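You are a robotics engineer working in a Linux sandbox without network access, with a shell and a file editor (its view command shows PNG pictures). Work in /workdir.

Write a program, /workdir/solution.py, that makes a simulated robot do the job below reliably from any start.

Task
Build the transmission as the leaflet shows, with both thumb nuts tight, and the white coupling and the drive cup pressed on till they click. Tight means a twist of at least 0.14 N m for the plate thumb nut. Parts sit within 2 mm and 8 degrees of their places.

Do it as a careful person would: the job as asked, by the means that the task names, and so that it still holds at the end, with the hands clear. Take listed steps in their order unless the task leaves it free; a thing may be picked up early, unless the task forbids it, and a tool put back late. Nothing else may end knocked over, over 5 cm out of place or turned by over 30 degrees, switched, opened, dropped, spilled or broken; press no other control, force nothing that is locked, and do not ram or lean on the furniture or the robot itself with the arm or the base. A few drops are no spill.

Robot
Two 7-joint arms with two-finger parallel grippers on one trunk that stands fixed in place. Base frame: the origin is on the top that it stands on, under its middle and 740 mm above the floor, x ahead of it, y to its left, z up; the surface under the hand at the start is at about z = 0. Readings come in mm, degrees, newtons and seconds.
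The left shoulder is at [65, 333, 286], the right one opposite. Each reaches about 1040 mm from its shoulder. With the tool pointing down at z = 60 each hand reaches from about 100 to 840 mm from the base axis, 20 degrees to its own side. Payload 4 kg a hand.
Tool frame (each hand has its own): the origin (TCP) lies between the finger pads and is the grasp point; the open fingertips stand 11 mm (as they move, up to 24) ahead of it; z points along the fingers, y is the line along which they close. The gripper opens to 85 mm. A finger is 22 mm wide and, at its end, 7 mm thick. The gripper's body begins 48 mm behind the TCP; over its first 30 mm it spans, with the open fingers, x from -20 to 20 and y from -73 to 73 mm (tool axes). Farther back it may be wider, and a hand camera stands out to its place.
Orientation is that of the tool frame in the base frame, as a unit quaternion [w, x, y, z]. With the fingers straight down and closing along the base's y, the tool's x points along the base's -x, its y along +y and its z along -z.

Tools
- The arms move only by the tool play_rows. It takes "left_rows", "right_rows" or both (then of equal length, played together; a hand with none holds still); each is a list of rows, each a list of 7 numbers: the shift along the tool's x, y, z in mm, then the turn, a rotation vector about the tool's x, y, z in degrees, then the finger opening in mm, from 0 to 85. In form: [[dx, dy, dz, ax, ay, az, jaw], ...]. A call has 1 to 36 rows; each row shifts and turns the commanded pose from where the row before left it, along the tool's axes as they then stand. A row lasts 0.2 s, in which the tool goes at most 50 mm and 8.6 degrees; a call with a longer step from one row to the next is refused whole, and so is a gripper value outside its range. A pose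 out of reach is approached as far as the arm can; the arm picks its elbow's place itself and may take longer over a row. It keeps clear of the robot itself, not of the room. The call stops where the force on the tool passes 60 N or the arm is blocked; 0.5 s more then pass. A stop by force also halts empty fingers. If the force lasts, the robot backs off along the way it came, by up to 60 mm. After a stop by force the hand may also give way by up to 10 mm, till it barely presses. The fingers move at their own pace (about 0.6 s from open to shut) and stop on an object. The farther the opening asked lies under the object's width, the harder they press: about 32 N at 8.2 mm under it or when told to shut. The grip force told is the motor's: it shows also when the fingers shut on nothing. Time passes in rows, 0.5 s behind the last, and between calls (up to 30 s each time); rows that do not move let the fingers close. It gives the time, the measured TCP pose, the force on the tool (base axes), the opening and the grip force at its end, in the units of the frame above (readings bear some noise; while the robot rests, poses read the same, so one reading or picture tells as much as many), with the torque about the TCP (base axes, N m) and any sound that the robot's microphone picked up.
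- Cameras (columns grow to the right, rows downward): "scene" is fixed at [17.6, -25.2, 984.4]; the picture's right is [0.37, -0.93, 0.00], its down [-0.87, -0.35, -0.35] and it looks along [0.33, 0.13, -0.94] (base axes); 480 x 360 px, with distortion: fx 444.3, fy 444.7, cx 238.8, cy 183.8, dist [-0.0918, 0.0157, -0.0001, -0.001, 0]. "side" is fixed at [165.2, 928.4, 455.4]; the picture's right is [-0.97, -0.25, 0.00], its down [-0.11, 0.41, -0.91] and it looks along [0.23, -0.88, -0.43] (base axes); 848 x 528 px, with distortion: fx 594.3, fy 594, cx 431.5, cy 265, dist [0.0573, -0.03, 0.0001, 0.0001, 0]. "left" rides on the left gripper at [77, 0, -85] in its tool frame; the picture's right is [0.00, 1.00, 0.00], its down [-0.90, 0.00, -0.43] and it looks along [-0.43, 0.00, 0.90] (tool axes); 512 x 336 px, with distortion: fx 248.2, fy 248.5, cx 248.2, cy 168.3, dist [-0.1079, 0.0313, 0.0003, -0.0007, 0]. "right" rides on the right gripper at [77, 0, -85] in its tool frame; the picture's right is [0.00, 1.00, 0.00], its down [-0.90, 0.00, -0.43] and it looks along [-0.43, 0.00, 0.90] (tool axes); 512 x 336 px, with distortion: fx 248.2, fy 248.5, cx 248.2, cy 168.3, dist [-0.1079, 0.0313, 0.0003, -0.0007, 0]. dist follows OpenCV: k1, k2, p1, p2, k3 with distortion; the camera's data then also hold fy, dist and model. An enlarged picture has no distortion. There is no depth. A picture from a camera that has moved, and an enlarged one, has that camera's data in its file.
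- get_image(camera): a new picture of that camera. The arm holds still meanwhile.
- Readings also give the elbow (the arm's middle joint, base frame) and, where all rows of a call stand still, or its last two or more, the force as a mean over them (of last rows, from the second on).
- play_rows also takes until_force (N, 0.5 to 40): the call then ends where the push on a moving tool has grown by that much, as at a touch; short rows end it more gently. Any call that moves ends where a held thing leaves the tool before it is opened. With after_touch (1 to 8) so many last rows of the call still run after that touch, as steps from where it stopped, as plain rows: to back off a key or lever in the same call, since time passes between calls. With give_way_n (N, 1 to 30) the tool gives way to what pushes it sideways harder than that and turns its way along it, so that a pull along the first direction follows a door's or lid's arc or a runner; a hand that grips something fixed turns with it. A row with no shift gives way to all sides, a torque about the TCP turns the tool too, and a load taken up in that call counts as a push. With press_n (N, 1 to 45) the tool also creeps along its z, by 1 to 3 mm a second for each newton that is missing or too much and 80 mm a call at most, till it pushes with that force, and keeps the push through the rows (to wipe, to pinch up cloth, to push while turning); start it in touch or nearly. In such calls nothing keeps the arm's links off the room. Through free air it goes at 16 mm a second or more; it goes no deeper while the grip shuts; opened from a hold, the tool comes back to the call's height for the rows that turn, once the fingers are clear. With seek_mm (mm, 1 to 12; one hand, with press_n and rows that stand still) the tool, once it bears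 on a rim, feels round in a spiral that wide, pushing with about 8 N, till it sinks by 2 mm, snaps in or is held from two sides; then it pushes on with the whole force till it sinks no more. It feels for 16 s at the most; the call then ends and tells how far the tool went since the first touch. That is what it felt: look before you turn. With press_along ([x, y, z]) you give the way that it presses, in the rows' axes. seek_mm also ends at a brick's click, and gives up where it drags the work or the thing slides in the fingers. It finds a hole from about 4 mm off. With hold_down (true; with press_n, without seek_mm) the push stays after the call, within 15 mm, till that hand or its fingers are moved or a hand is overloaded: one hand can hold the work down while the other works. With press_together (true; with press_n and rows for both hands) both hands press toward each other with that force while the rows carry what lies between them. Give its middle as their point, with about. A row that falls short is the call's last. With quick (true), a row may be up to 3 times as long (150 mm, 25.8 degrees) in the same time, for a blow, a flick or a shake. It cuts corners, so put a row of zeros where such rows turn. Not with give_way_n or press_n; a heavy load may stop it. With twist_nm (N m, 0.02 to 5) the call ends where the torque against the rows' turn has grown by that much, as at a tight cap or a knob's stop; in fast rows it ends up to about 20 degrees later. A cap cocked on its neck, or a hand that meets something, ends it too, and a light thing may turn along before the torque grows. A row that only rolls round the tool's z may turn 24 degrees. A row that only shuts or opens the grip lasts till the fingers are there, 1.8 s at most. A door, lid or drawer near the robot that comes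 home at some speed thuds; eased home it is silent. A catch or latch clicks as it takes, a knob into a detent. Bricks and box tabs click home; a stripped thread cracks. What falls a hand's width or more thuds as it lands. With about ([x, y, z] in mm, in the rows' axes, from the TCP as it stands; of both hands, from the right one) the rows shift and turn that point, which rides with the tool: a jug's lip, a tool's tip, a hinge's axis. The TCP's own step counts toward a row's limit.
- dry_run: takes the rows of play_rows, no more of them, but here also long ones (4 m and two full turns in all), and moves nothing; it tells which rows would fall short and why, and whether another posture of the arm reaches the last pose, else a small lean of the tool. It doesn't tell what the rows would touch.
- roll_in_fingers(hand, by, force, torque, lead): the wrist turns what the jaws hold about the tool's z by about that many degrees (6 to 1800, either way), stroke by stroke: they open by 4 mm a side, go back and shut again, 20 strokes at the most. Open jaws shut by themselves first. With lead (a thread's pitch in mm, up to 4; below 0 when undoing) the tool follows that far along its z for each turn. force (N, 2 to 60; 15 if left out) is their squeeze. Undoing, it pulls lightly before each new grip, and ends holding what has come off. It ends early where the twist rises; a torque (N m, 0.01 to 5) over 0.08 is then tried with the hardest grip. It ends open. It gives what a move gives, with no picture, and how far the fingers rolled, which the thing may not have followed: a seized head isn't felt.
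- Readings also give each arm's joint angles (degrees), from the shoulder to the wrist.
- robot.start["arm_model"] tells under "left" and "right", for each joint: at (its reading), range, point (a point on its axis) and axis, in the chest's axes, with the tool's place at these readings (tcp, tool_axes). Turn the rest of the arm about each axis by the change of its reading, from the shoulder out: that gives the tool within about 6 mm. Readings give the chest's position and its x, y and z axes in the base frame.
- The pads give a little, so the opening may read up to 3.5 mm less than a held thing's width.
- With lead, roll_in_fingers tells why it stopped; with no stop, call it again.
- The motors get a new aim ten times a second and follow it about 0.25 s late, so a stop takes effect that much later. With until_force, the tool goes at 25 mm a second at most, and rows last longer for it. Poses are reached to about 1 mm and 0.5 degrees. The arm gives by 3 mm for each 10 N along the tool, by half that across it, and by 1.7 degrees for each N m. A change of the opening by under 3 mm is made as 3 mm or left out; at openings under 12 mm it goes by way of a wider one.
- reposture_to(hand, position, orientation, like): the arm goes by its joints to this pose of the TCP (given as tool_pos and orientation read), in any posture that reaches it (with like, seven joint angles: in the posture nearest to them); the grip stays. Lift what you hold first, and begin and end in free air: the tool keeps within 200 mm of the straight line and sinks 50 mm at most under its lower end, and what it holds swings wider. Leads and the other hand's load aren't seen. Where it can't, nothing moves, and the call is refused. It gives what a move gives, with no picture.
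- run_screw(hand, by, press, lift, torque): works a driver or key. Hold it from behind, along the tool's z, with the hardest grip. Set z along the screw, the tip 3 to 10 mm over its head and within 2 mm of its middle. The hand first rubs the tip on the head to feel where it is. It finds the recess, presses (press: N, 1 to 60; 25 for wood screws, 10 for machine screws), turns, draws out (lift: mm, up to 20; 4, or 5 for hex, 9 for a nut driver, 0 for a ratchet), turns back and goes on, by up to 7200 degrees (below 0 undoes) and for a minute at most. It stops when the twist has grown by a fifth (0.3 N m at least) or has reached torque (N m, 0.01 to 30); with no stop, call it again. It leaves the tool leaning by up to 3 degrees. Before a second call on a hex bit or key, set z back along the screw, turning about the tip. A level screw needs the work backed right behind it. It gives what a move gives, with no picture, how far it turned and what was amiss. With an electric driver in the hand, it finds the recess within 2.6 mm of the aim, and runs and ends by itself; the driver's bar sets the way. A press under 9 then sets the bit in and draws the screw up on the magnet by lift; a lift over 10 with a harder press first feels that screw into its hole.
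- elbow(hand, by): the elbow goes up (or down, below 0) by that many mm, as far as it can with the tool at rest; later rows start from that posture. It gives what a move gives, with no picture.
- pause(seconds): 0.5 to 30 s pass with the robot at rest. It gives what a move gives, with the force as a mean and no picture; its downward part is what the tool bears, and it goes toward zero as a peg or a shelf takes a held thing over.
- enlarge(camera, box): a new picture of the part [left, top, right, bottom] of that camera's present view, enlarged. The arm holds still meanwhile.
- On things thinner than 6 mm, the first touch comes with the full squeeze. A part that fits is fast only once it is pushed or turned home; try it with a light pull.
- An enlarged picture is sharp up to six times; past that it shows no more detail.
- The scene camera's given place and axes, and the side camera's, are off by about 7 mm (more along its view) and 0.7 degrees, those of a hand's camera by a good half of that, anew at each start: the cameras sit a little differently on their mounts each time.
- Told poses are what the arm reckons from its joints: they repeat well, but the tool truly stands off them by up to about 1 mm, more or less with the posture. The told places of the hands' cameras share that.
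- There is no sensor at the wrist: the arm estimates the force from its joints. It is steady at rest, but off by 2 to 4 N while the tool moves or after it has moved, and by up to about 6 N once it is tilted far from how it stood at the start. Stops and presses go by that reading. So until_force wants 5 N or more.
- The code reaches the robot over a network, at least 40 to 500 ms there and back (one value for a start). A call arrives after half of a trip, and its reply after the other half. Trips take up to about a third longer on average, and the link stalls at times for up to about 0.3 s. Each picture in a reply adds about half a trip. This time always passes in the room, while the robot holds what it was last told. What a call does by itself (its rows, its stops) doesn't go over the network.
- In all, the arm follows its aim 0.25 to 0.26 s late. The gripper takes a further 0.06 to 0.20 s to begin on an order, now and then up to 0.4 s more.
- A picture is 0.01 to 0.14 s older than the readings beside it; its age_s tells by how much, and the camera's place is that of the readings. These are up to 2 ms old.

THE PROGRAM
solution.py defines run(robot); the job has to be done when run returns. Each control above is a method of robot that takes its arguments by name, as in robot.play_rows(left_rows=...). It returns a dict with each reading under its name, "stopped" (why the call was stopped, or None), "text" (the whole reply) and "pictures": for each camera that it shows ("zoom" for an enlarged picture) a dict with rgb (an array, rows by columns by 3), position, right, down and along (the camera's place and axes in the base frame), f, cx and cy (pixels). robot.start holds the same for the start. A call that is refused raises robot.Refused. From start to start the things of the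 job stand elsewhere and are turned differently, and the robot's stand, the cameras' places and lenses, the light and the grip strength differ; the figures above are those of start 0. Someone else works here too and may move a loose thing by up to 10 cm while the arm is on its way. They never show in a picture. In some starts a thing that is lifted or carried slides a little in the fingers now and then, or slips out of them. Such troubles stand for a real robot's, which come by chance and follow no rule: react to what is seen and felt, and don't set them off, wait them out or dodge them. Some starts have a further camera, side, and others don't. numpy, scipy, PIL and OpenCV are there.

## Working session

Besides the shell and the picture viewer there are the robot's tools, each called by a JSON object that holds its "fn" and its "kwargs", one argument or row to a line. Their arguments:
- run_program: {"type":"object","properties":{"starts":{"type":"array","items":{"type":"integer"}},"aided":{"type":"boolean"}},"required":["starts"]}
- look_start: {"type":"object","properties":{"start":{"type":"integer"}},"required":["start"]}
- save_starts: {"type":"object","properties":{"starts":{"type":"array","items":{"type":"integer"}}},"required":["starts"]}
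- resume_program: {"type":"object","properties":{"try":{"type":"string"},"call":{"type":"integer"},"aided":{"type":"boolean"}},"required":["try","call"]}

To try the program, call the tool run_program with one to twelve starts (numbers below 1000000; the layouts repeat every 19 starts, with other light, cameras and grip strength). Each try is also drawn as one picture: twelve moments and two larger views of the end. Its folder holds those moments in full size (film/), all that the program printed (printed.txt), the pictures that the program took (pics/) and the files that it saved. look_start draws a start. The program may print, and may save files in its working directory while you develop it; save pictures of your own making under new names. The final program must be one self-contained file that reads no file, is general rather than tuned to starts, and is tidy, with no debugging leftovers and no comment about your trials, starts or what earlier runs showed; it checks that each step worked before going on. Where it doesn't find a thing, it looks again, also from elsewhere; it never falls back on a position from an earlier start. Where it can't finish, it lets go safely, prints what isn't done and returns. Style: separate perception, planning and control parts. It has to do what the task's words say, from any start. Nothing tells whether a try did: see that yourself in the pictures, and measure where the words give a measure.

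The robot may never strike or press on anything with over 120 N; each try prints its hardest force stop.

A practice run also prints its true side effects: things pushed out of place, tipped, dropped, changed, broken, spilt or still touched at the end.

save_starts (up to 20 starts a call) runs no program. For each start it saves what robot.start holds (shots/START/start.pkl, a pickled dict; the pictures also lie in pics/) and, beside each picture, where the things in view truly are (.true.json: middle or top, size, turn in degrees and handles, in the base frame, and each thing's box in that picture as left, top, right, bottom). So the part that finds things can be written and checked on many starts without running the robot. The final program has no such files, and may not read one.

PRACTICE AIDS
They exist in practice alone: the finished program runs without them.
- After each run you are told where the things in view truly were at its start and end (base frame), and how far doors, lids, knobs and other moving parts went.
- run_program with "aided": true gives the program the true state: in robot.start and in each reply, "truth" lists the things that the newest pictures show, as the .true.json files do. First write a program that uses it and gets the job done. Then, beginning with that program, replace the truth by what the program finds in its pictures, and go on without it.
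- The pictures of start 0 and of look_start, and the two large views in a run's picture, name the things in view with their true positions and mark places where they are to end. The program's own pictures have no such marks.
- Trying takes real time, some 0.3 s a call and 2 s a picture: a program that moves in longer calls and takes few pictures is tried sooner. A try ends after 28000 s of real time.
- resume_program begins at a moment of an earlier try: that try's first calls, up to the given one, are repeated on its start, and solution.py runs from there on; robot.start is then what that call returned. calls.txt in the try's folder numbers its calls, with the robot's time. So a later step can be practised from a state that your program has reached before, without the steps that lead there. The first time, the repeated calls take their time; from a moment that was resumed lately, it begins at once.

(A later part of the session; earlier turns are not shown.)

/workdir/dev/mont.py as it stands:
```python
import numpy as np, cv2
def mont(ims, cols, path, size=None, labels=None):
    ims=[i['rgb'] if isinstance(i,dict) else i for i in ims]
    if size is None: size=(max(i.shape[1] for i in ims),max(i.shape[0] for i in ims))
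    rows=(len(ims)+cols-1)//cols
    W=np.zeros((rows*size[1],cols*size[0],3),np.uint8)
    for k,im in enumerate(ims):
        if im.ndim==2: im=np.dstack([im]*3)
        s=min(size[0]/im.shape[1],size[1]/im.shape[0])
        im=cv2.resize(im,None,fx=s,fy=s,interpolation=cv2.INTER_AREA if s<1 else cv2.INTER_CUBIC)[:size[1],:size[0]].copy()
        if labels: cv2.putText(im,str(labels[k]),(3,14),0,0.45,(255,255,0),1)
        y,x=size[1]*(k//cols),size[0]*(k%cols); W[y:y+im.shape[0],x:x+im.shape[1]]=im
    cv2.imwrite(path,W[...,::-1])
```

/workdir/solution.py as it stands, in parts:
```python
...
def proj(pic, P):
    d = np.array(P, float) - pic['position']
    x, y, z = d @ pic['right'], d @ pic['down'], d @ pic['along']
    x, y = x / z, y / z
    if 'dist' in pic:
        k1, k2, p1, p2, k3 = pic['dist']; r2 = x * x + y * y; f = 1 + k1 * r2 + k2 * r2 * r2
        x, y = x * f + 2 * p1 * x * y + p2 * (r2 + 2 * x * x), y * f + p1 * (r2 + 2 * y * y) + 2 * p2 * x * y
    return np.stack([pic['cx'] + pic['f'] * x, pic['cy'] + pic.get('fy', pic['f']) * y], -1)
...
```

```bash
cd /workdir; python3 - <<'E'
import sys,pickle
sys.path.insert(0,'dev')
from mont import mont
L=[];N=[]
for s,c in ((14,'scene'),(14,'side'),(14,'left'),(14,'right'),(3,'side'),(3,'left'),(7,'side'),(12,'side'),(16,'side')):
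    L.append(pickle.load(open(f'shots/{s}/start.pkl','rb'))['pictures'][c]); N.append(f'{s} {c}')
mont(L,3,'/tmp/a.png',(600,380),N)
E
```

```text
(no output)
```

View /tmp/a.png

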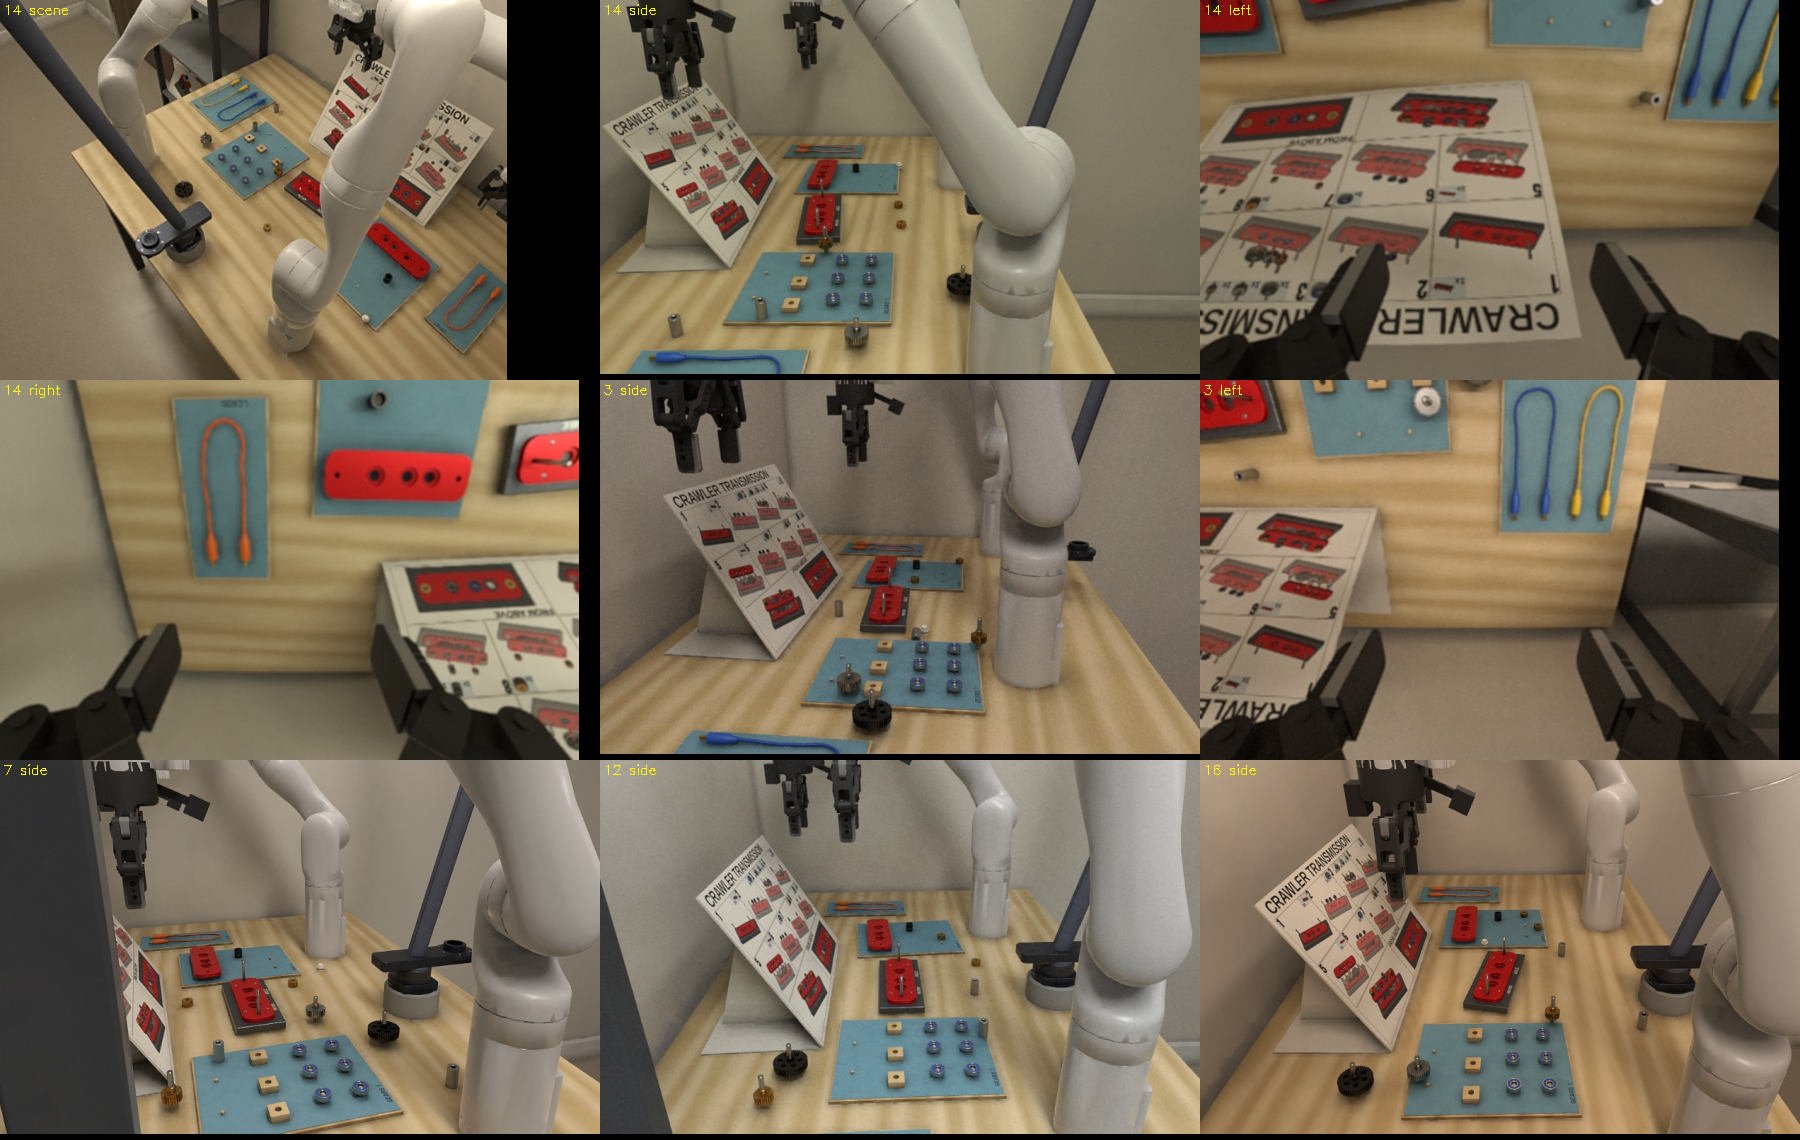

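```bash
cd /workdir; cat > src/a_head.py <<'E'
"""Builds the crawler transmission shown on the leaflet, with two arms and their hand cameras.

Parts of this file: geometry, the kit, perception, planning, control and the job.
Lengths are in mm and angles in degrees; a pose is a 4 x 4 matrix.
"""
import itertools
import math
from dataclasses import dataclass, field

import cv2
import numpy as np
from scipy import ndimage
from scipy.spatial.transform import Rotation


class Trouble(Exception):
    """A step did not go as planned, and may be tried again."""


class GiveUp(Exception):
    """The job cannot be finished."""


# ======================================================================================
# Geometry
# ======================================================================================

def frame(rotation=np.eye(3), position=(0, 0, 0)):
    pose = np.eye(4)
    pose[:3, :3], pose[:3, 3] = rotation, position
    return pose


def inverse(pose):
    return frame(pose[:3, :3].T, -pose[:3, :3].T @ pose[:3, 3])


def apply(pose, points):
    return np.asarray(points) @ pose[:3, :3].T + pose[:3, 3]


def shift(x=0.0, y=0.0, z=0.0):
    return frame(position=(x, y, z))


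def turn(axis, degrees):
    return frame(Rotation.from_euler(axis, degrees, degrees=True).as_matrix())


def twist(step):
    """The pose for a shift (first three numbers) and a rotation vector (last three)."""
    return frame(Rotation.from_rotvec(step[3:], degrees=True).as_matrix(), step[:3])


def untwist(pose):
    return np.r_[pose[:3, 3], Rotation.from_matrix(pose[:3, :3]).as_rotvec(degrees=True)]


def unit(vectors):
    return vectors / (np.linalg.norm(vectors, axis=-1, keepdims=True) + 1e-12)


def angle_between(a, b):
    return math.degrees(math.acos(np.clip(np.dot(a, b), -1, 1)))


def lean(pose):
    """The angle between a pose's z and the vertical."""
    return angle_between(pose[:3, 2], (0, 0, 1))


def heading(pose):
    return math.degrees(math.atan2(pose[1, 0], pose[0, 0]))


def grid(*axes):
    return np.stack(np.meshgrid(*axes, indexing="ij"), -1).reshape(-1, len(axes)).astype(float)


def span(reach, step):
    count = math.ceil(reach / step)
    return np.arange(-count, count + 1) * step


def circle(radius, z, x=0.0):
    """Edge samples (point and tangent) on a level circle."""
    angle = np.linspace(0, 2 * np.pi, max(16, int(5 * radius)), endpoint=False)
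    cos, sin = np.cos(angle), np.sin(angle)
    return np.stack([x + radius * cos, radius * sin, z + 0 * angle, -sin, cos, 0 * angle], 1)


def line(start, end, step):
    start, end = np.array(start, float), np.array(end, float)
    count = max(2, int(np.linalg.norm(end - start) / step))
    share = (np.arange(count) + 0.5)[:, None] / count
    return np.hstack([start + share * (end - start), np.tile(unit(end - start), (count, 1))])


def polygon(corners, z, step=2.5):
    return np.vstack([line((*a, z), (*b, z), step) for a, b in zip(corners, corners[1:] + corners[:1])])


class Shape:
    """A union of upright cylinders (x, y, radius, z0, z1) and boxes (low corner, high corner),
    with its sharp edges and, from the lowest up, its bores (x, radius, z0, z1)."""

    def __init__(self, edges=(), cylinders=(), boxes=(), bores=()):
        self.edges = np.vstack([np.zeros((0, 6)), *edges])
        self.cylinders, self.bores = list(cylinders), list(bores)
        self.boxes = [(np.array(low, float), np.array(high, float)) for low, high in boxes]
        bounds = self.boxes + [((x - r, y - r, z0), (x + r, y + r, z1)) for x, y, r, z0, z1 in self.cylinders]
        self.low, self.high = np.min([b[0] for b in bounds], 0), np.max([b[1] for b in bounds], 0)
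        self.middle = (self.low + self.high) / 2
        self.size = np.linalg.norm(self.high - self.low) / 2

    def corners(self):
        return grid(*zip(self.low, self.high))

    def distance(self, points):
        """The distance of points from the solid; below zero inside it."""
        nearest = np.full(points.shape[:-1], np.inf)
        gaps = [np.maximum(low - points, points - high) for low, high in self.boxes]
        for x, y, radius, z0, z1 in self.cylinders:
            gaps.append(np.stack([np.hypot(points[..., 0] - x, points[..., 1] - y) - radius,
                                  np.maximum(z0 - points[..., 2], points[..., 2] - z1)], -1))
        for gap in gaps:
            outside = np.sqrt((np.maximum(gap, 0) ** 2).sum(-1))
            nearest = np.minimum(nearest, outside + np.minimum(gap.max(-1), 0))
        return nearest

    def hides(self, points, eye, margin):
        """Which points the solid, grown by a margin, hides from the eye."""
        points, hidden = points.copy(), np.zeros(len(points), bool)
        for x, radius, z0, z1 in self.bores:
            within = (np.hypot(points[:, 0] - x, points[:, 1]) < radius + 0.1) & \
                     (points[:, 2] > z0 - 0.1) & (points[:, 2] < z1)
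            inner = points[within]
            points[within] = inner + (eye - inner) * ((z1 - inner[:, 2]) / (eye[2] - inner[:, 2]))[:, None]
            hidden |= within & (np.hypot(points[:, 0] - x, points[:, 1]) > radius + 0.1)
        ray = eye - points + 1e-9
        for low, high in self.boxes:
            a, b = (low - margin - points) / ray, (high + margin - points) / ray
            hidden |= np.maximum(np.minimum(a, b).max(1), 0) < np.minimum(np.maximum(a, b).min(1), 1)
        for x, y, radius, z0, z1 in self.cylinders:
            a, b = (z0 - margin - points[:, 2]) / ray[:, 2], (z1 + margin - points[:, 2]) / ray[:, 2]
            enter, leave = np.maximum(np.minimum(a, b), 0), np.minimum(np.maximum(a, b), 1)
            off, flat = points[:, :2] - (x, y), ray[:, :2]
            closest = np.clip(-(off * flat).sum(1) / (flat ** 2).sum(1), enter, leave)
            hidden |= (enter < leave) & (((off + closest[:, None] * flat) ** 2).sum(1) < (radius + margin) ** 2)
        return hidden

    def outline(self, eye):
        """Samples of the edges and silhouettes that an eye sees."""
        samples = [self.edges]
        for x, y, radius, z0, z1 in self.cylinders:
            away = math.hypot(eye[0] - x, eye[1] - y)
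            if away > radius + 0.15 * abs(eye[2] - z1):
                for side in (-1, 1):
                    angle = math.atan2(eye[1] - y, eye[0] - x) + side * math.acos(radius / away)
                    foot = (x + radius * math.cos(angle), y + radius * math.sin(angle))
                    step = 1.2 * math.hypot(away, eye[2] - z1) / away
                    samples.append(line((*foot, z0), (*foot, z1), step))
        samples = np.vstack(samples)
        return samples[~self.hides(samples[:, :3], eye, -0.15)]


@dataclass(eq=False)
class Solid:
    shape: Shape
    pose: np.ndarray

    @property
    def middle(self):
        return apply(self.pose, self.shape.middle)

    def corners(self):
        return apply(self.pose, self.shape.corners())

    def distance(self, points):
        return self.shape.distance(apply(inverse(self.pose), points))

    def hides(self, points, eye, margin=0.7):
        back = inverse(self.pose)
        return self.shape.hides(apply(back, points), apply(back, eye), margin)


E
cat > src/b_kit.py <<'E'
# ======================================================================================
# The kit and the robot's own measures
# ======================================================================================

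POCKETS = (-39.0, -11.0, 29.0)  # along the base, from its MOTOR end
STUDS = (-74.0, 74.0)
LOWER_TOP, UPPER_TOP, PLATE_THICKNESS, POCKET_DEPTH, STUD_TOP = 24.0, 63.0, 8.0, 4.0, 69.0
MAT_TOP, PEG_SHOULDER, PLATE_REST = 7.0, 14.0, 15.0


def plate_shape(bottom, on_block):
    """One of the two red plates; the lower one comes with its block and studs."""
    top = bottom + PLATE_THICKNESS
    floor = top - POCKET_DEPTH
    centres = ((72, 12), (-72, 12), (-72, -12), (72, -12))
    rim = [(x + 15.9 * math.cos(a), y + 15.9 * math.sin(a)) for quarter, (x, y) in enumerate(centres)
           for a in np.radians(90 * quarter + 22.5 * np.arange(5))]
    edges = [polygon(rim, top), polygon(rim, bottom)]
    edges += [circle(r, z, x) for x in POCKETS for r, z in ((11.55, top), (6.5, floor), (6.5, bottom))]
    bores = [(x, *bore) for x in POCKETS for bore in ((6.5, bottom, floor), (11.55, floor, top))]
    boxes = [((-87.9, -12, bottom), (87.9, 12, top)), ((-72, -27.9, bottom), (72, 27.9, top))]
    cylinders = [(x, y, 15.7, bottom, top) for x, y in centres]
    if on_block:
        edges.append(polygon([(97.6, 41.8), (-97.6, 41.8), (-97.6, -41.8), (97.6, -41.8)], bottom - 0.4, 4))
        edges += [circle(2.05, STUD_TOP, x) for x in STUDS]
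        boxes.append(((-97.6, -41.8, 0), (97.6, 41.8, bottom - 0.4)))
        cylinders += [(x, 0, 2.9, top, STUD_TOP - 1) for x in STUDS]
    else:
        edges += [circle(3.6, z, x) for x in STUDS for z in (top, bottom)]
        bores += [(x, 3.6, bottom, top) for x in STUDS]
    return Shape(edges, cylinders, boxes, bores)


def round_shape(cylinders, rims):
    return Shape([circle(*rim) for rim in rims], [(0, 0, *cylinder) for cylinder in cylinders])


def gear_shape(radius, height):
    return round_shape([(3.75, 1.1, height - 1.1), (5.75, 8, 35), (radius, 15, 27)],
                       [(2.6, height), (3.75, height - 1.1), (5.75, 35), (5.75, 27), (radius, 27),
                        (radius, 15), (5.75, 15), (5.75, 8), (3.75, 1.1), (2.6, 0)])


@dataclass(eq=False)
class Kind:
    """A sort of part. Its frame has the origin in the middle of its foot and z along its axis."""
    name: str
    shape: Shape
    count: int
    height: float
    zones: tuple = ()          # where it may be gripped: (z0, z1, width)
    hold: float = 8.0          # the length of contact with the pads that is wanted
    entry: float = 0.0         # how far it goes down after it first meets its place
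    reversible: bool = False   # whether either end may be the top
    most_tilt: float = 60.0    # the largest angle between tool and axis when it is fitted
    colour: str = ""
    rests: tuple = ()          # the leans in which it can lie when it isn't upright


BASE = Kind("base", plate_shape(LOWER_TOP - PLATE_THICKNESS, True), 1, STUD_TOP)
PLATE = Kind("upper plate", plate_shape(0, False), 1, 8, ((0, 8, 56),), 6.5, 20, most_tilt=0)
BEARING = Kind("bearing", round_shape([(10.95, 0, 7)], [(r, z) for r in (10.8, 9.45, 5.55, 4.45) for z in (0, 7)]),
               6, 7, ((0, 7, 22),), 4.5, 4, True, 20, "blue", (30, 90))
SMALL_GEAR = Kind("small gear", gear_shape(12.8, 56), 1, 56, ((15, 27, 23), (35, 55, 7.5)), 10, 8,
                  colour="brass", rests=(63, 90, 105))
IDLER_GEAR = Kind("idler gear", gear_shape(16.8, 48), 1, 48, ((15, 27, 31), (35, 47, 7.5)), 10, 8,
                  colour="steel", rests=(52, 90, 119))
LARGE_GEAR = Kind("large gear", gear_shape(24.8, 56), 1, 56, ((15, 27, 47), (35, 55, 7.5)), 10, 8,
                  colour="black", rests=(37, 90, 124))
SLEEVE = Kind("sleeve", round_shape([(7.8, 0, 31)], [(r, z) for r in (7.75, 4.15) for z in (0, 31)]),
              2, 31, ((0, 31, 15.5),), 14, 45, True, colour="steel", rests=(90,))
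NUT = Kind("thumb nut", round_shape([(10, 0.5, 13)], [(10, 13), (3.2, 13), (10, 0.5), (3.2, 0)]),
           2, 13, ((1, 13, 20),), 9, 6, most_tilt=0, colour="brass", rests=(34, 90))
CUP = Kind("drive cup", round_shape([(8.95, 0, 21)], [(8.9, 21), (6.75, 21), (5.95, 20.2), (8.9, 0)]),
           1, 21, ((0, 21, 18),), 12, 8, most_tilt=0, colour="black", rests=(90,))
COUPLING = Kind("coupling", round_shape([(8, 0, 9.4), (5.5, 9.4, 13.9)],
                                        [(8, 0), (8, 3.9), (8, 5.8), (8, 9.4), (5.5, 13.9), (4.5, 15)]),
                1, 15, ((0, 9.4, 16),), 7, 8, most_tilt=0, colour="white", rests=(90, 180))
ROUND_KINDS = (BEARING, LARGE_GEAR, IDLER_GEAR, SMALL_GEAR, SLEEVE, NUT, CUP, COUPLING)


@dataclass(eq=False)
class Part(Solid):
    kind: Kind = None
    score: float = 0.0


def part_at(kind, pose, score=0.0):
    return Part(kind.shape, pose, kind, score)


@dataclass(eq=False)
class Slot:
    """A part's place in the finished transmission, in the base's frame."""
    name: str
    kind: Kind
    x: float
    z: float
    filled: bool = False

    def pose(self, base):
        return base @ shift(self.x, 0, self.z)


def leaflet_steps():
    ends, shafts = ("motor end", "axle end"), ("motor", "idler", "axle")
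    gear_foot = LOWER_TOP - POCKET_DEPTH + BEARING.height - 8
    shaft_top = gear_foot + SMALL_GEAR.height
    return ([Slot(f"lower {s} bearing", BEARING, x, LOWER_TOP - POCKET_DEPTH) for s, x in zip(shafts, POCKETS)]
            + [Slot(k.name, k, x, gear_foot) for k, x in zip((SMALL_GEAR, IDLER_GEAR, LARGE_GEAR), POCKETS)]
            + [Slot(f"sleeve at the {end}", SLEEVE, x, LOWER_TOP) for end, x in zip(ends, STUDS)]
            + [Slot("upper plate", PLATE, 0, UPPER_TOP - PLATE_THICKNESS)]
            + [Slot(f"upper {s} bearing", BEARING, x, UPPER_TOP - POCKET_DEPTH) for s, x in zip(shafts, POCKETS)]
            + [Slot(f"thumb nut at the {end}", NUT, x, UPPER_TOP) for end, x in zip(ends, STUDS)]
            + [Slot("drive cup", CUP, POCKETS[2], shaft_top - CUP.entry),
               Slot("coupling", COUPLING, POCKETS[0], shaft_top - COUPLING.entry)])


TOOL_DOWN = turn("y", 180)
FULL_OPENING, PAD_HALF_WIDTH, PAD_LENGTH, WRIST_LENGTH = 85.0, 11.0, 37.5, 310.0


def fingertip(opening):
    """How far the fingertips stand ahead of the TCP."""
    return math.sqrt(57.15 ** 2 - (opening / 2 - 6) ** 2) - 32.85


def finger_shape(opening):
    """The fingers and their links, as they block the hand camera's view."""
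    half, tip = opening / 2, fingertip(opening)
    boxes = []
    for side in (-1, 1):
        for width, inner, outer, near, far in ((11, 0, 7.5, 0, 38), (7.5, 7, 13, 6, 42), (14, 2, 31, 37, 56),
                                               (20, -8, 42, 56, 75)):
            y = sorted((side * (half + inner), side * (half + outer)))
            boxes.append(((-width, y[0], tip - far), (width, y[1], tip - near)))
    return Shape(boxes=boxes)


E
cat > src/c_see.py <<'E'
# ======================================================================================
# Perception: fitting the kit's shapes to the edges in pictures
# ======================================================================================

EDGE_LEVEL = 0.012  # the slope of root brightness, per pixel, that counts as half an edge
DIRECTIONS = 12


def slopes(rgb, blur):
    root = cv2.GaussianBlur(np.sqrt(rgb.astype(np.float32) / 255), (0, 0), blur)
    return cv2.Sobel(root, -1, 1, 0, scale=1 / 8), cv2.Sobel(root, -1, 0, 1, scale=1 / 8)


def edge_strength(gx, gy, nx, ny):
    """How much more the colour changes along the normal (nx, ny) than across it."""
    along, across = gx * nx + gy * ny, gy * nx - gx * ny
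    return np.maximum(np.sqrt((along ** 2).sum(-1)) - np.sqrt((across ** 2).sum(-1)), 0)


def sample(image, pixels, method=cv2.INTER_LINEAR):
    """The image's values at a table of pixel places."""
    pixels = pixels.astype(np.float32)
    return cv2.remap(image, pixels[..., 0], pixels[..., 1], method)


class View:
    """An enlarged picture with its pinhole camera and the fingers that stand in it."""

    def __init__(self, picture, correction, fingers):
        self.rgb, self.focal = picture["rgb"], picture["f"]
        self.centre = np.array([picture["cx"], picture["cy"]])
        self.told = frame(np.stack([picture["right"], picture["down"], picture["along"]], 1), picture["position"])
        self.pose, self.fingers = self.told @ correction, fingers
        self.gx, self.gy = slopes(self.rgb, 0.8)
        self.tables = {}

    @property
    def eye(self):
        return self.pose[:3, 3]

    def project(self, points):
        local = apply(inverse(self.pose), points)
        return self.centre + self.focal * local[..., :2] / np.maximum(local[..., 2:], 1)

    def on_level(self, pixels, z):
        """Where the rays through pixels meet the level z."""
        flat = (np.asarray(pixels, float) - self.centre) / self.focal
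        rays = np.concatenate([flat, np.ones_like(flat[..., :1])], -1) @ self.pose[:3, :3].T
        return self.eye + rays * (z - self.eye[2]) / rays[..., 2:]

    def grain(self, point):
        """The size of a pixel at a point."""
        return max(apply(inverse(self.pose), point)[2], 1) / self.focal

    def shows(self, points, hiders=()):
        pixels = self.project(points)
        shown = ((pixels > 3) & (pixels < np.array(self.rgb.shape[1::-1]) - 4)).all(-1)
        for solid in (self.fingers, *hiders):
            if shown.any():
                shown[shown] = ~solid.hides(points[shown], self.eye)
        return shown

    def outline(self, shape, pose, hiders=()):
        """The shape's visible edge samples: points, tangents and normals in the picture."""
        samples = shape.outline(apply(inverse(pose), self.eye))
        points, tangents = apply(pose, samples[:, :3]), samples[:, 3:] @ pose[:3, :3].T
        shown = self.shows(points, hiders)
        points, tangents = points[shown], tangents[shown]
        normals = unit(self.project(points + 0.1 * tangents) - self.project(points))[:, ::-1] * (1, -1)
        return points, tangents, normals

    def match(self, shape, pose, hiders, reach):
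        """For each edge sample: its point, the way across the edge, how far along that way
        the best edge in the picture lies, and how clear that edge is."""
        points, tangents, normals = self.outline(shape, pose, hiders)
        across = unit(np.cross(points - self.eye, tangents))
        if not len(points):
            return points, across, np.zeros(0), np.zeros(0)
        grain = self.grain(points.mean(0))
        reach = max(reach, 1.5 * grain)
        steps = span(reach, 0.6 * grain)
        pixels = self.project(points[:, None] + across[:, None] * steps[:, None])
        profile = edge_strength(sample(self.gx, pixels), sample(self.gy, pixels), *normals.T[:, :, None, None])
        before, here, after = profile[:, :-2], profile[:, 1:-1], profile[:, 2:]
        clear = np.where((here >= before) & (here > after), here ** 2 / (here ** 2 + EDGE_LEVEL ** 2), 0)
        best = np.arange(len(points)), (clear * here ** 0.25 * np.exp(-1.5 * (steps[1:-1] / reach) ** 2)).argmax(1)
        bend = np.minimum(before[best] - 2 * here[best] + after[best], -1e-9)
        offset = steps[1:-1][best[1]] + 0.3 * grain * np.clip((before[best] - after[best]) / bend, -1, 1)
        return points, across, offset, clear[best]

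    def edge_table(self, scale):
        """For each edge direction, a reduced map that is near 1 close to such an edge."""
        if scale not in self.tables:
            small = cv2.resize(self.rgb, None, fx=1 / scale, fy=1 / scale, interpolation=cv2.INTER_AREA)
            gx, gy = slopes(small, 0.7)
            maps = []
            for angle in np.arange(DIRECTIONS) * np.pi / DIRECTIONS:
                strength = edge_strength(gx, gy, math.cos(angle), math.sin(angle)) ** 2
                clear = strength / (strength + (1.5 * EDGE_LEVEL) ** 2)
                maps.append(np.pad((clear + cv2.dilate(clear, np.ones((3, 3)))) / 2, 1))
            self.tables[scale] = np.array(maps, np.float32)
        return self.tables[scale]

    def support(self, shape, pose, shifts, grain, hiders=(), most=150):
        """For each shift of the pose, the mean edge evidence along the outline; and its samples' count."""
        points, _, normals = self.outline(shape, pose, hiders)
        count = len(points)
        if not count:
            return np.zeros(len(shifts)), 0
        chosen = np.linspace(0, count - 1, min(count, most)).astype(int)
        points, normals = points[chosen], normals[chosen]
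        scale = max(1, round(grain / self.grain(points.mean(0))))
        table = self.edge_table(scale)
        _, rows, columns = table.shape
        local = apply(inverse(self.pose), points).T.astype(np.float32)
        moved = (shifts @ self.pose[:3, :3]).T.astype(np.float32)[:, :, None]
        zoom = np.float32(self.focal / scale) / (local[2] + moved[2])
        cx, cy = np.float32((self.centre + 0.5) / scale + 1)
        column = np.clip((local[0] + moved[0]) * zoom + cx, 0, columns - 1).astype(np.int32)
        row = np.clip((local[1] + moved[1]) * zoom + cy, 0, rows - 1).astype(np.int32)
        layer = np.round(np.arctan2(normals[:, 1], normals[:, 0]) * DIRECTIONS / np.pi).astype(np.int32) % DIRECTIONS
        return table.ravel()[(layer * rows + row) * columns + column].mean(1), count


def search(shape, poses, shifts, views, grain, hiders=()):
    """Of all the poses, each moved by all the shifts, the one that the edges support best."""
    best, best_score = poses[0], -1
    for pose in poses:
        found = [view.support(shape, pose, shifts, grain, hiders) for view in views]
        scores = sum(evidence * count for evidence, count in found) / (sum(count for _, count in found) + 20)
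        if scores.max() > best_score:
            best, best_score = shift(*shifts[scores.argmax()]) @ pose, scores.max()
    return best


def levers(points, across, pivot):
    """How a small twist of the pivot's frame moves edge points across their edges."""
    local, way = apply(inverse(pivot), points), across @ pivot[:3, :3]
    return np.hstack([way, np.radians(np.cross(local, way))])


def robust_step(rows, offsets, weights, now, spread, reach):
    """The least-squares step that moves samples onto their edges, held to zero by the spread."""
    step, prior = np.zeros(len(now)), 1 / np.asarray(spread, float) ** 2
    for width in (reach, reach / 2, reach / 3, reach / 3):
        trust = 4 * weights / (1 + ((rows @ step - offsets) / width) ** 2)
        step = np.linalg.solve(rows.T @ (rows * trust[:, None]) + np.diag(prior),
                               rows.T @ (offsets * trust) - prior * now)
    return step


def fit(shape, pose, views, spread, hiders=(), reaches=(1.5, 1.0, 0.7, 0.5, 0.4), expected=None):
    """Refines a pose. The spread tells how far, in its own axes, it may differ from the expected."""
    middle = shift(*shape.middle)
    expected = pose if expected is None else expected
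    for reach in reaches:
        points, across, offsets, weights = map(np.concatenate, zip(*(v.match(shape, pose, hiders, reach)
                                                                     for v in views)))
        now = untwist(inverse(expected @ middle) @ pose @ middle)
        step = robust_step(levers(points, across, pose @ middle), offsets, weights, now, spread, reach)
        pose = pose @ middle @ twist(step) @ inverse(middle)
    return pose


def agreement(shape, pose, views, hiders=(), tolerance=0.35):
    """The share of a shape's visible outline that lies on edges in the pictures."""
    total, count = 0.0, 0
    for view in views:
        width = max(tolerance, view.grain(apply(pose, shape.middle)))
        _, _, offsets, weights = view.match(shape, pose, hiders, 1.5 * width)
        total += (weights * np.exp(-0.5 * (offsets / width) ** 2)).sum()
        count += len(weights)
    return total / (count + 15)


def calibrate(views, base, hiders):
    """The correction of a hand camera's mounting, and the base's pose, from several views of the base."""
    shape, rows, offsets = BASE.shape, [], []
    for view in views:
        seen = search(shape, [base @ turn("z", a) for a in (-2, 0, 2)], grid(span(21, 1.5), span(21, 1.5), span(8, 4)),
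                      [view], 1.2, hiders)
        seen = fit(shape, seen, [view], (20, 20, 20, 0.3, 0.3, 5), hiders, (4, 3, 2, 1.5, 1, 0.7))
        rows.append(np.hstack([np.eye(3)[:, :2], -view.told[:3, :3]]))
        offsets.append(seen)
    rows, places = np.vstack(rows), np.concatenate([seen[:3, 3] for seen in offsets])
    trust = np.ones(len(places))
    for _ in range(5):
        solution = np.linalg.lstsq(rows * trust[:, None], places * trust, rcond=None)[0]
        trust = 1 / np.hypot(1, rows @ solution - places)
    spin = np.median([heading(inverse(base) @ seen) for seen in offsets])
    level = shift(*solution[:2]) @ turn("z", heading(base) + spin)
    state = np.r_[np.zeros(6), solution[2:], np.zeros(3)]
    spread = (20, 20, 0.05, 0.01, 0.01, 5, 10, 10, 10, 0.5, 0.5, 0.5)
    for reach in (3, 2.5, 2, 1.5, 1, 0.7, 0.6, 0.5):
        base, found = level @ twist(state[:6]), []
        for view in views:
            view.pose = view.told @ twist(state[6:])
            points, across, offset, weight = view.match(shape, base, hiders, reach)
            found.append((np.hstack([levers(points, across, base), -levers(points, across, view.pose)]), offset, weight))
        state = state + robust_step(*map(np.concatenate, zip(*found)), state, spread, reach)
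    for view in views:
        view.pose = view.told @ twist(state[6:])
    return twist(state[6:]), level @ twist(state[:6])


E
cat > src/e_plan.py <<'E'
# ======================================================================================
# Planning: reach
# ======================================================================================

class Chain:
    """The kinematics of one arm."""

    def __init__(self, start, hand):
        model, chest = start["arm_model"][hand], np.array(start["chest position"], float)
        self.zero, self.limits = np.array(model["at"], float), np.array(model["range"], float)
        self.points, self.axes = np.array(model["point"]) + chest, unit(np.array(model["axis"], float))
        self.tool = frame(np.array(model["tool_axes"]).T, model["tcp"] + chest)
        self.crosses = [np.cross(np.eye(3), axis) for axis in self.axes]

    def forward(self, joints):
        """The tool's pose, and a point on and the direction of each joint's axis."""
        rotation, offset, points, axes = np.eye(3), np.zeros(3), [], []
        for angle, point, axis, cross in zip(np.radians(joints - self.zero), self.points, self.axes, self.crosses):
            points.append(rotation @ point + offset)
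            axes.append(rotation @ axis)
            rotation = rotation @ (np.eye(3) + math.sin(angle) * cross + (1 - math.cos(angle)) * cross @ cross)
            offset = points[-1] - rotation @ point
        return frame(rotation, offset) @ self.tool, np.array(points), np.array(axes)

    def solve(self, pose, near=None):
        """The joint angles for a tool pose with the elbow up, or None if the joints don't allow it."""
        wrist = pose[:3, 3] - WRIST_LENGTH * pose[:3, 2] - self.points[1]
        if not 230 < np.linalg.norm(wrist) < 735:
            return None
        if near is None:
            azimuth = math.degrees(math.atan2(wrist[1], wrist[0])) * self.axes[0][2]
            near = np.array([azimuth, 30, 0, 100, 0, 50, 0])
            near[6] = heading(inverse(self.forward(near)[0]) @ pose) * np.sign(self.axes[6] @ self.tool[:3, 2])
        joints = np.array(near, float)
        for _ in range(25):
            now, points, axes = self.forward(joints)
            error = np.r_[pose[:3, 3] - now[:3, 3],
                          300 * Rotation.from_matrix(pose[:3, :3] @ now[:3, :3].T).as_rotvec(),
                          -300 * math.radians(joints[2])]
            if abs(error).max() < 0.3:
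                joints = (joints + 180) % 360 - 180
                return joints if self.margin(joints) > 0 else None
            slope = np.vstack([np.cross(axes, now[:3, 3] - points).T, 300 * axes.T, 300 * np.eye(7)[2]])
            step = np.linalg.solve(slope.T @ slope + 50 * np.eye(7), slope.T @ error)
            joints += np.degrees(step / max(1, abs(step).max() / 0.5))
        return None

    def margin(self, joints):
        """How far the joints are from their ends, from a stretched elbow and from a straight wrist."""
        ends = np.minimum(joints - self.limits[:, 0], self.limits[:, 1] - joints) - (5, 5, 5, 2.5, 5, 4, 12)
        return min(ends.min(), joints[3] - 18, abs(joints[5]) - 9)


E
cat > src/g_arm.py <<'E'
# ======================================================================================
# Control: one arm
# ======================================================================================

class Link:
    """The calls to the robot, and the newest readings."""

    def __init__(self, robot):
        self.robot, self.readings = robot, dict(robot.start)

    def call(self, control, **arguments):
        try:
            reply = getattr(self.robot, control)(**arguments)
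        except self.robot.Refused as refusal:
            raise Trouble(f"{control} was refused: {refusal}") from None
        self.readings.update(reply)
        return reply


class Arm:
    def __init__(self, link, hand):
        self.link, self.hand = link, hand
        start = link.robot.start
        self.chain, self.lens = Chain(start, hand), start["pictures"][hand]
        self.mount = inverse(self.pose) @ frame(np.stack([self.lens[k] for k in ("right", "down", "along")], 1),
                                                self.lens["position"])
        self.correction = np.eye(4)
        self.aim, self.jaw = self.pose, min(self.opening, FULL_OPENING)

    def reading(self, name):
        return np.array(self.link.readings[f"{self.hand}_{name}"], float)

    @property
    def pose(self):
        return frame(Rotation.from_quat(np.roll(self.reading("orientation"), -1)).as_matrix(), self.reading("tool_pos"))

    @property
    def joints(self):
        return self.reading("joint angles")

    @property
    def opening(self):
        return float(self.reading("grip_width"))

    def play(self, rows, **options):
        rows = [[float(value) for value in row] + [float(self.jaw)] for row in rows]
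        return self.link.call("play_rows", **{f"{self.hand}_rows": rows}, **options)

    def move(self, goal, stride=40.0, **options):
        """Goes straight to a pose. Returns why the move was stopped, or None."""
        whole = untwist(inverse(self.aim) @ goal)
        count = max(1, math.ceil(max(np.linalg.norm(whole[:3]) / stride, np.linalg.norm(whole[3:]) / 8)))
        poses = [self.aim @ twist(whole * k / count) for k in range(count + 1)]
        rows = [untwist(inverse(a) @ b) for a, b in zip(poses, poses[1:])]
        for first in range(0, count, 36):
            stopped = self.play(rows[first:first + 36], **options)["stopped"]
            if stopped:
                self.aim = self.pose
                return stopped
        self.aim = goal
        return None

    def swing(self, goal, joints):
        """Goes to a pose by the joints. Returns why the move was stopped, or None."""
        quaternion = np.roll(Rotation.from_matrix(goal[:3, :3]).as_quat(), 1)
        stopped = self.link.call("reposture_to", hand=self.hand, position=goal[:3, 3].tolist(),
                                 orientation=quaternion.tolist(), like=joints.tolist())["stopped"]
        self.aim = self.pose if stopped else goal
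        return stopped

    def set_jaw(self, opening):
        self.jaw = min(max(opening, 0.0), FULL_OPENING)
        self.play([np.zeros(6)])

    def picture(self, box):
        reply = self.link.call("enlarge", camera=self.hand, box=[int(round(value)) for value in box])
        return View(reply["pictures"]["zoom"], self.correction, Solid(finger_shape(self.opening), self.pose))

    def look_at(self, points):
        """An enlarged picture that holds the points, as far as the camera's field does."""
        local = apply(inverse(self.pose @ self.mount @ self.correction), points)
        flat = local[:, :2] / np.maximum(local[:, 2:], 30)
        square = np.minimum((flat ** 2).sum(1, keepdims=True), 2)
        k1, k2 = self.lens.get("dist", (0, 0))[:2]
        pixels = flat * (1 + k1 * square + k2 * square ** 2) * self.lens["f"] + (self.lens["cx"], self.lens["cy"])
        whole = np.array(self.lens["rgb"].shape[1::-1], float)
        low, high = np.clip(pixels.min(0), 0, whole), np.clip(pixels.max(0), 0, whole)
        size = whole * np.clip(((high - low + 6) / whole).max(), 1 / 6, 1)
        corner = np.clip((low + high - size) / 2, 0, whole - size)
        return self.picture([*corner, *(corner + size)])


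E
cat > dev/t_survey.py <<'E'
import pickle
def run(robot):
    link=Link(robot); arms={h:Arm(link,h) for h in ('left','right')}; out=dict(survey=[],cal={},truth=robot.start.get('truth'),start={k:v for k,v in robot.start.items()})
    def keep(a,v): return dict(rgb=v.rgb,f=v.focal,cx=v.centre[0],cy=v.centre[1],right=v.told[:3,0],down=v.told[:3,1],along=v.told[:3,2],position=v.told[:3,3],tool=a.pose,w=a.opening,hand=a.hand,q=a.joints)
    def go(a,T):
        q=a.chain.solve(T)
        if q is None: print('no ik',a.hand,T[:3,3]); return False
        s=a.swing(T,q)
        if s: print(s)
        return True
    def park(a):
        q=np.array([0,-5,0,65,0,60,0.]); a.swing(a.chain.forward(q)[0],q)
    for a in arms.values(): a.move(shift(z=max(0,330-a.pose[2,3]))@a.aim)
    b=[t for t in robot.start['truth'] if t['name']=='transmission base'][0]
    base=shift(*b['centre'][:2])@turn('z',b['yaw'])
    park(arms['right'])
    for h,sg in (('left',1),('right',-1)):
        a=arms[h]
        for x,y,yaw in ((190,390,0),(190,130,0),(430,130,180),(430,390,180)):
            T=turn('z',yaw)@turn('y',13)@TOOL_DOWN; T[:3,3]=np.array([x,sg*y,420])-T[:3,:3]@a.mount[:3,3]
            t=link.readings['t']
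            if go(a,T):
                print(h,x,y,a.joints,link.readings['t']-t)
                for box in ((80,0,256,116),(240,0,416,116),(80,104,256,220),(240,104,416,220)):
                    out['survey'].append(keep(a,a.picture(box)))
        L=[]
        for yaw,dx,z in ((180,0,200),(180,40,135),(180,-40,135),(180+sg*-90,0,135),(180+sg*90,0,135),(180+sg*170,0,135)):
            T=shift(base[0,3]+dx,base[1,3]+dx*.7,z)@turn('z',yaw)@TOOL_DOWN
            if go(a,T): L.append(keep(a,a.look_at(apply(base,grid([-90,90],[-30,30],[24])))))
        out['cal'][h]=L
        a.move(shift(z=150)@a.aim); park(a)
    pickle.dump(out,open('survey.pkl','wb'))
E
cat src/a_head.py src/b_kit.py src/c_see.py src/e_plan.py src/g_arm.py dev/t_survey.py > solution.py; python3 - <<'E'
import sys,pickle,time
sys.path.insert(0,'/workdir')
from solution import *
d=pickle.load(open('/workdir/shots/0/start.pkl','rb'))
for h,sg in (('left',1),('right',-1)):
    c=Chain(d,h)
    print(c.forward(np.array([0,-5,0,65,0,60,0.]))[0].round(1)[:3,3])
    for x,y,yaw in ((190,390,0),(190,130,0),(430,130,180),(430,390,180)):
        T=turn('z',yaw)@turn('y',13)@TOOL_DOWN; T[:3,3]=np.array([x,sg*y,420])-T[:3,:3]@[77,0,-85]
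        t=time.time(); q=c.solve(T); print(T[:3,3].round(),None if q is None else q.round(),time.time()-t)
    for yaw in (180,90,270,180+sg*170):
        q=c.solve(shift(330,0,135)@turn('z',yaw)@TOOL_DOWN); print(yaw,None if q is None else q.round())
E
```

```text
[563.5 328.7 707.5]
[246. 390. 320.] None 0.0016121864318847656
[246. 130. 320.] [ 38.   3.  -0. 103.  -8.  85. 144.] 0.0009415149688720703
[374. 130. 320.] [ 39.   2.   0. 104.   9.  64. -42.] 0.0010211467742919922
[374. 390. 320.] [-14.  -7.   0. 112.  -4.  62.  15.] 0.0008993148803710938
180 [ 51.  28.   0. 105.  -0.  47. -51.]
90 [ 51.  28.   0. 105.  -0.  47.  39.]
270 [  51.   28.    0.  105.   -0.   47. -141.]
350 [ 51.  28.   0. 105.  -0.  47. 139.]
[ 563.6 -328.7  707.3]
[ 246. -390.  320.] None 0.0008859634399414062
[ 246. -130.  320.] [ 38.   3.  -0. 103.  -8.  85. 144.] 0.0011889934539794922
[ 374. -130.  320.] [ 39.   2.   0. 104.   9.  64. -42.] 0.0008866786956787109
[ 374. -390.  320.] [-14.  -7.   0. 112.  -4.  62.  15.] 0.0008668899536132812
180 [ 51.  28.   0. 105.   0.  47. -51.]
90 [  51.   28.    0.  105.    0.   47. -141.]
270 [ 51.  28.   0. 105.   0.  47.  39.]
10 [ 51.  28.   0. 105.   0.  47. 139.]
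```

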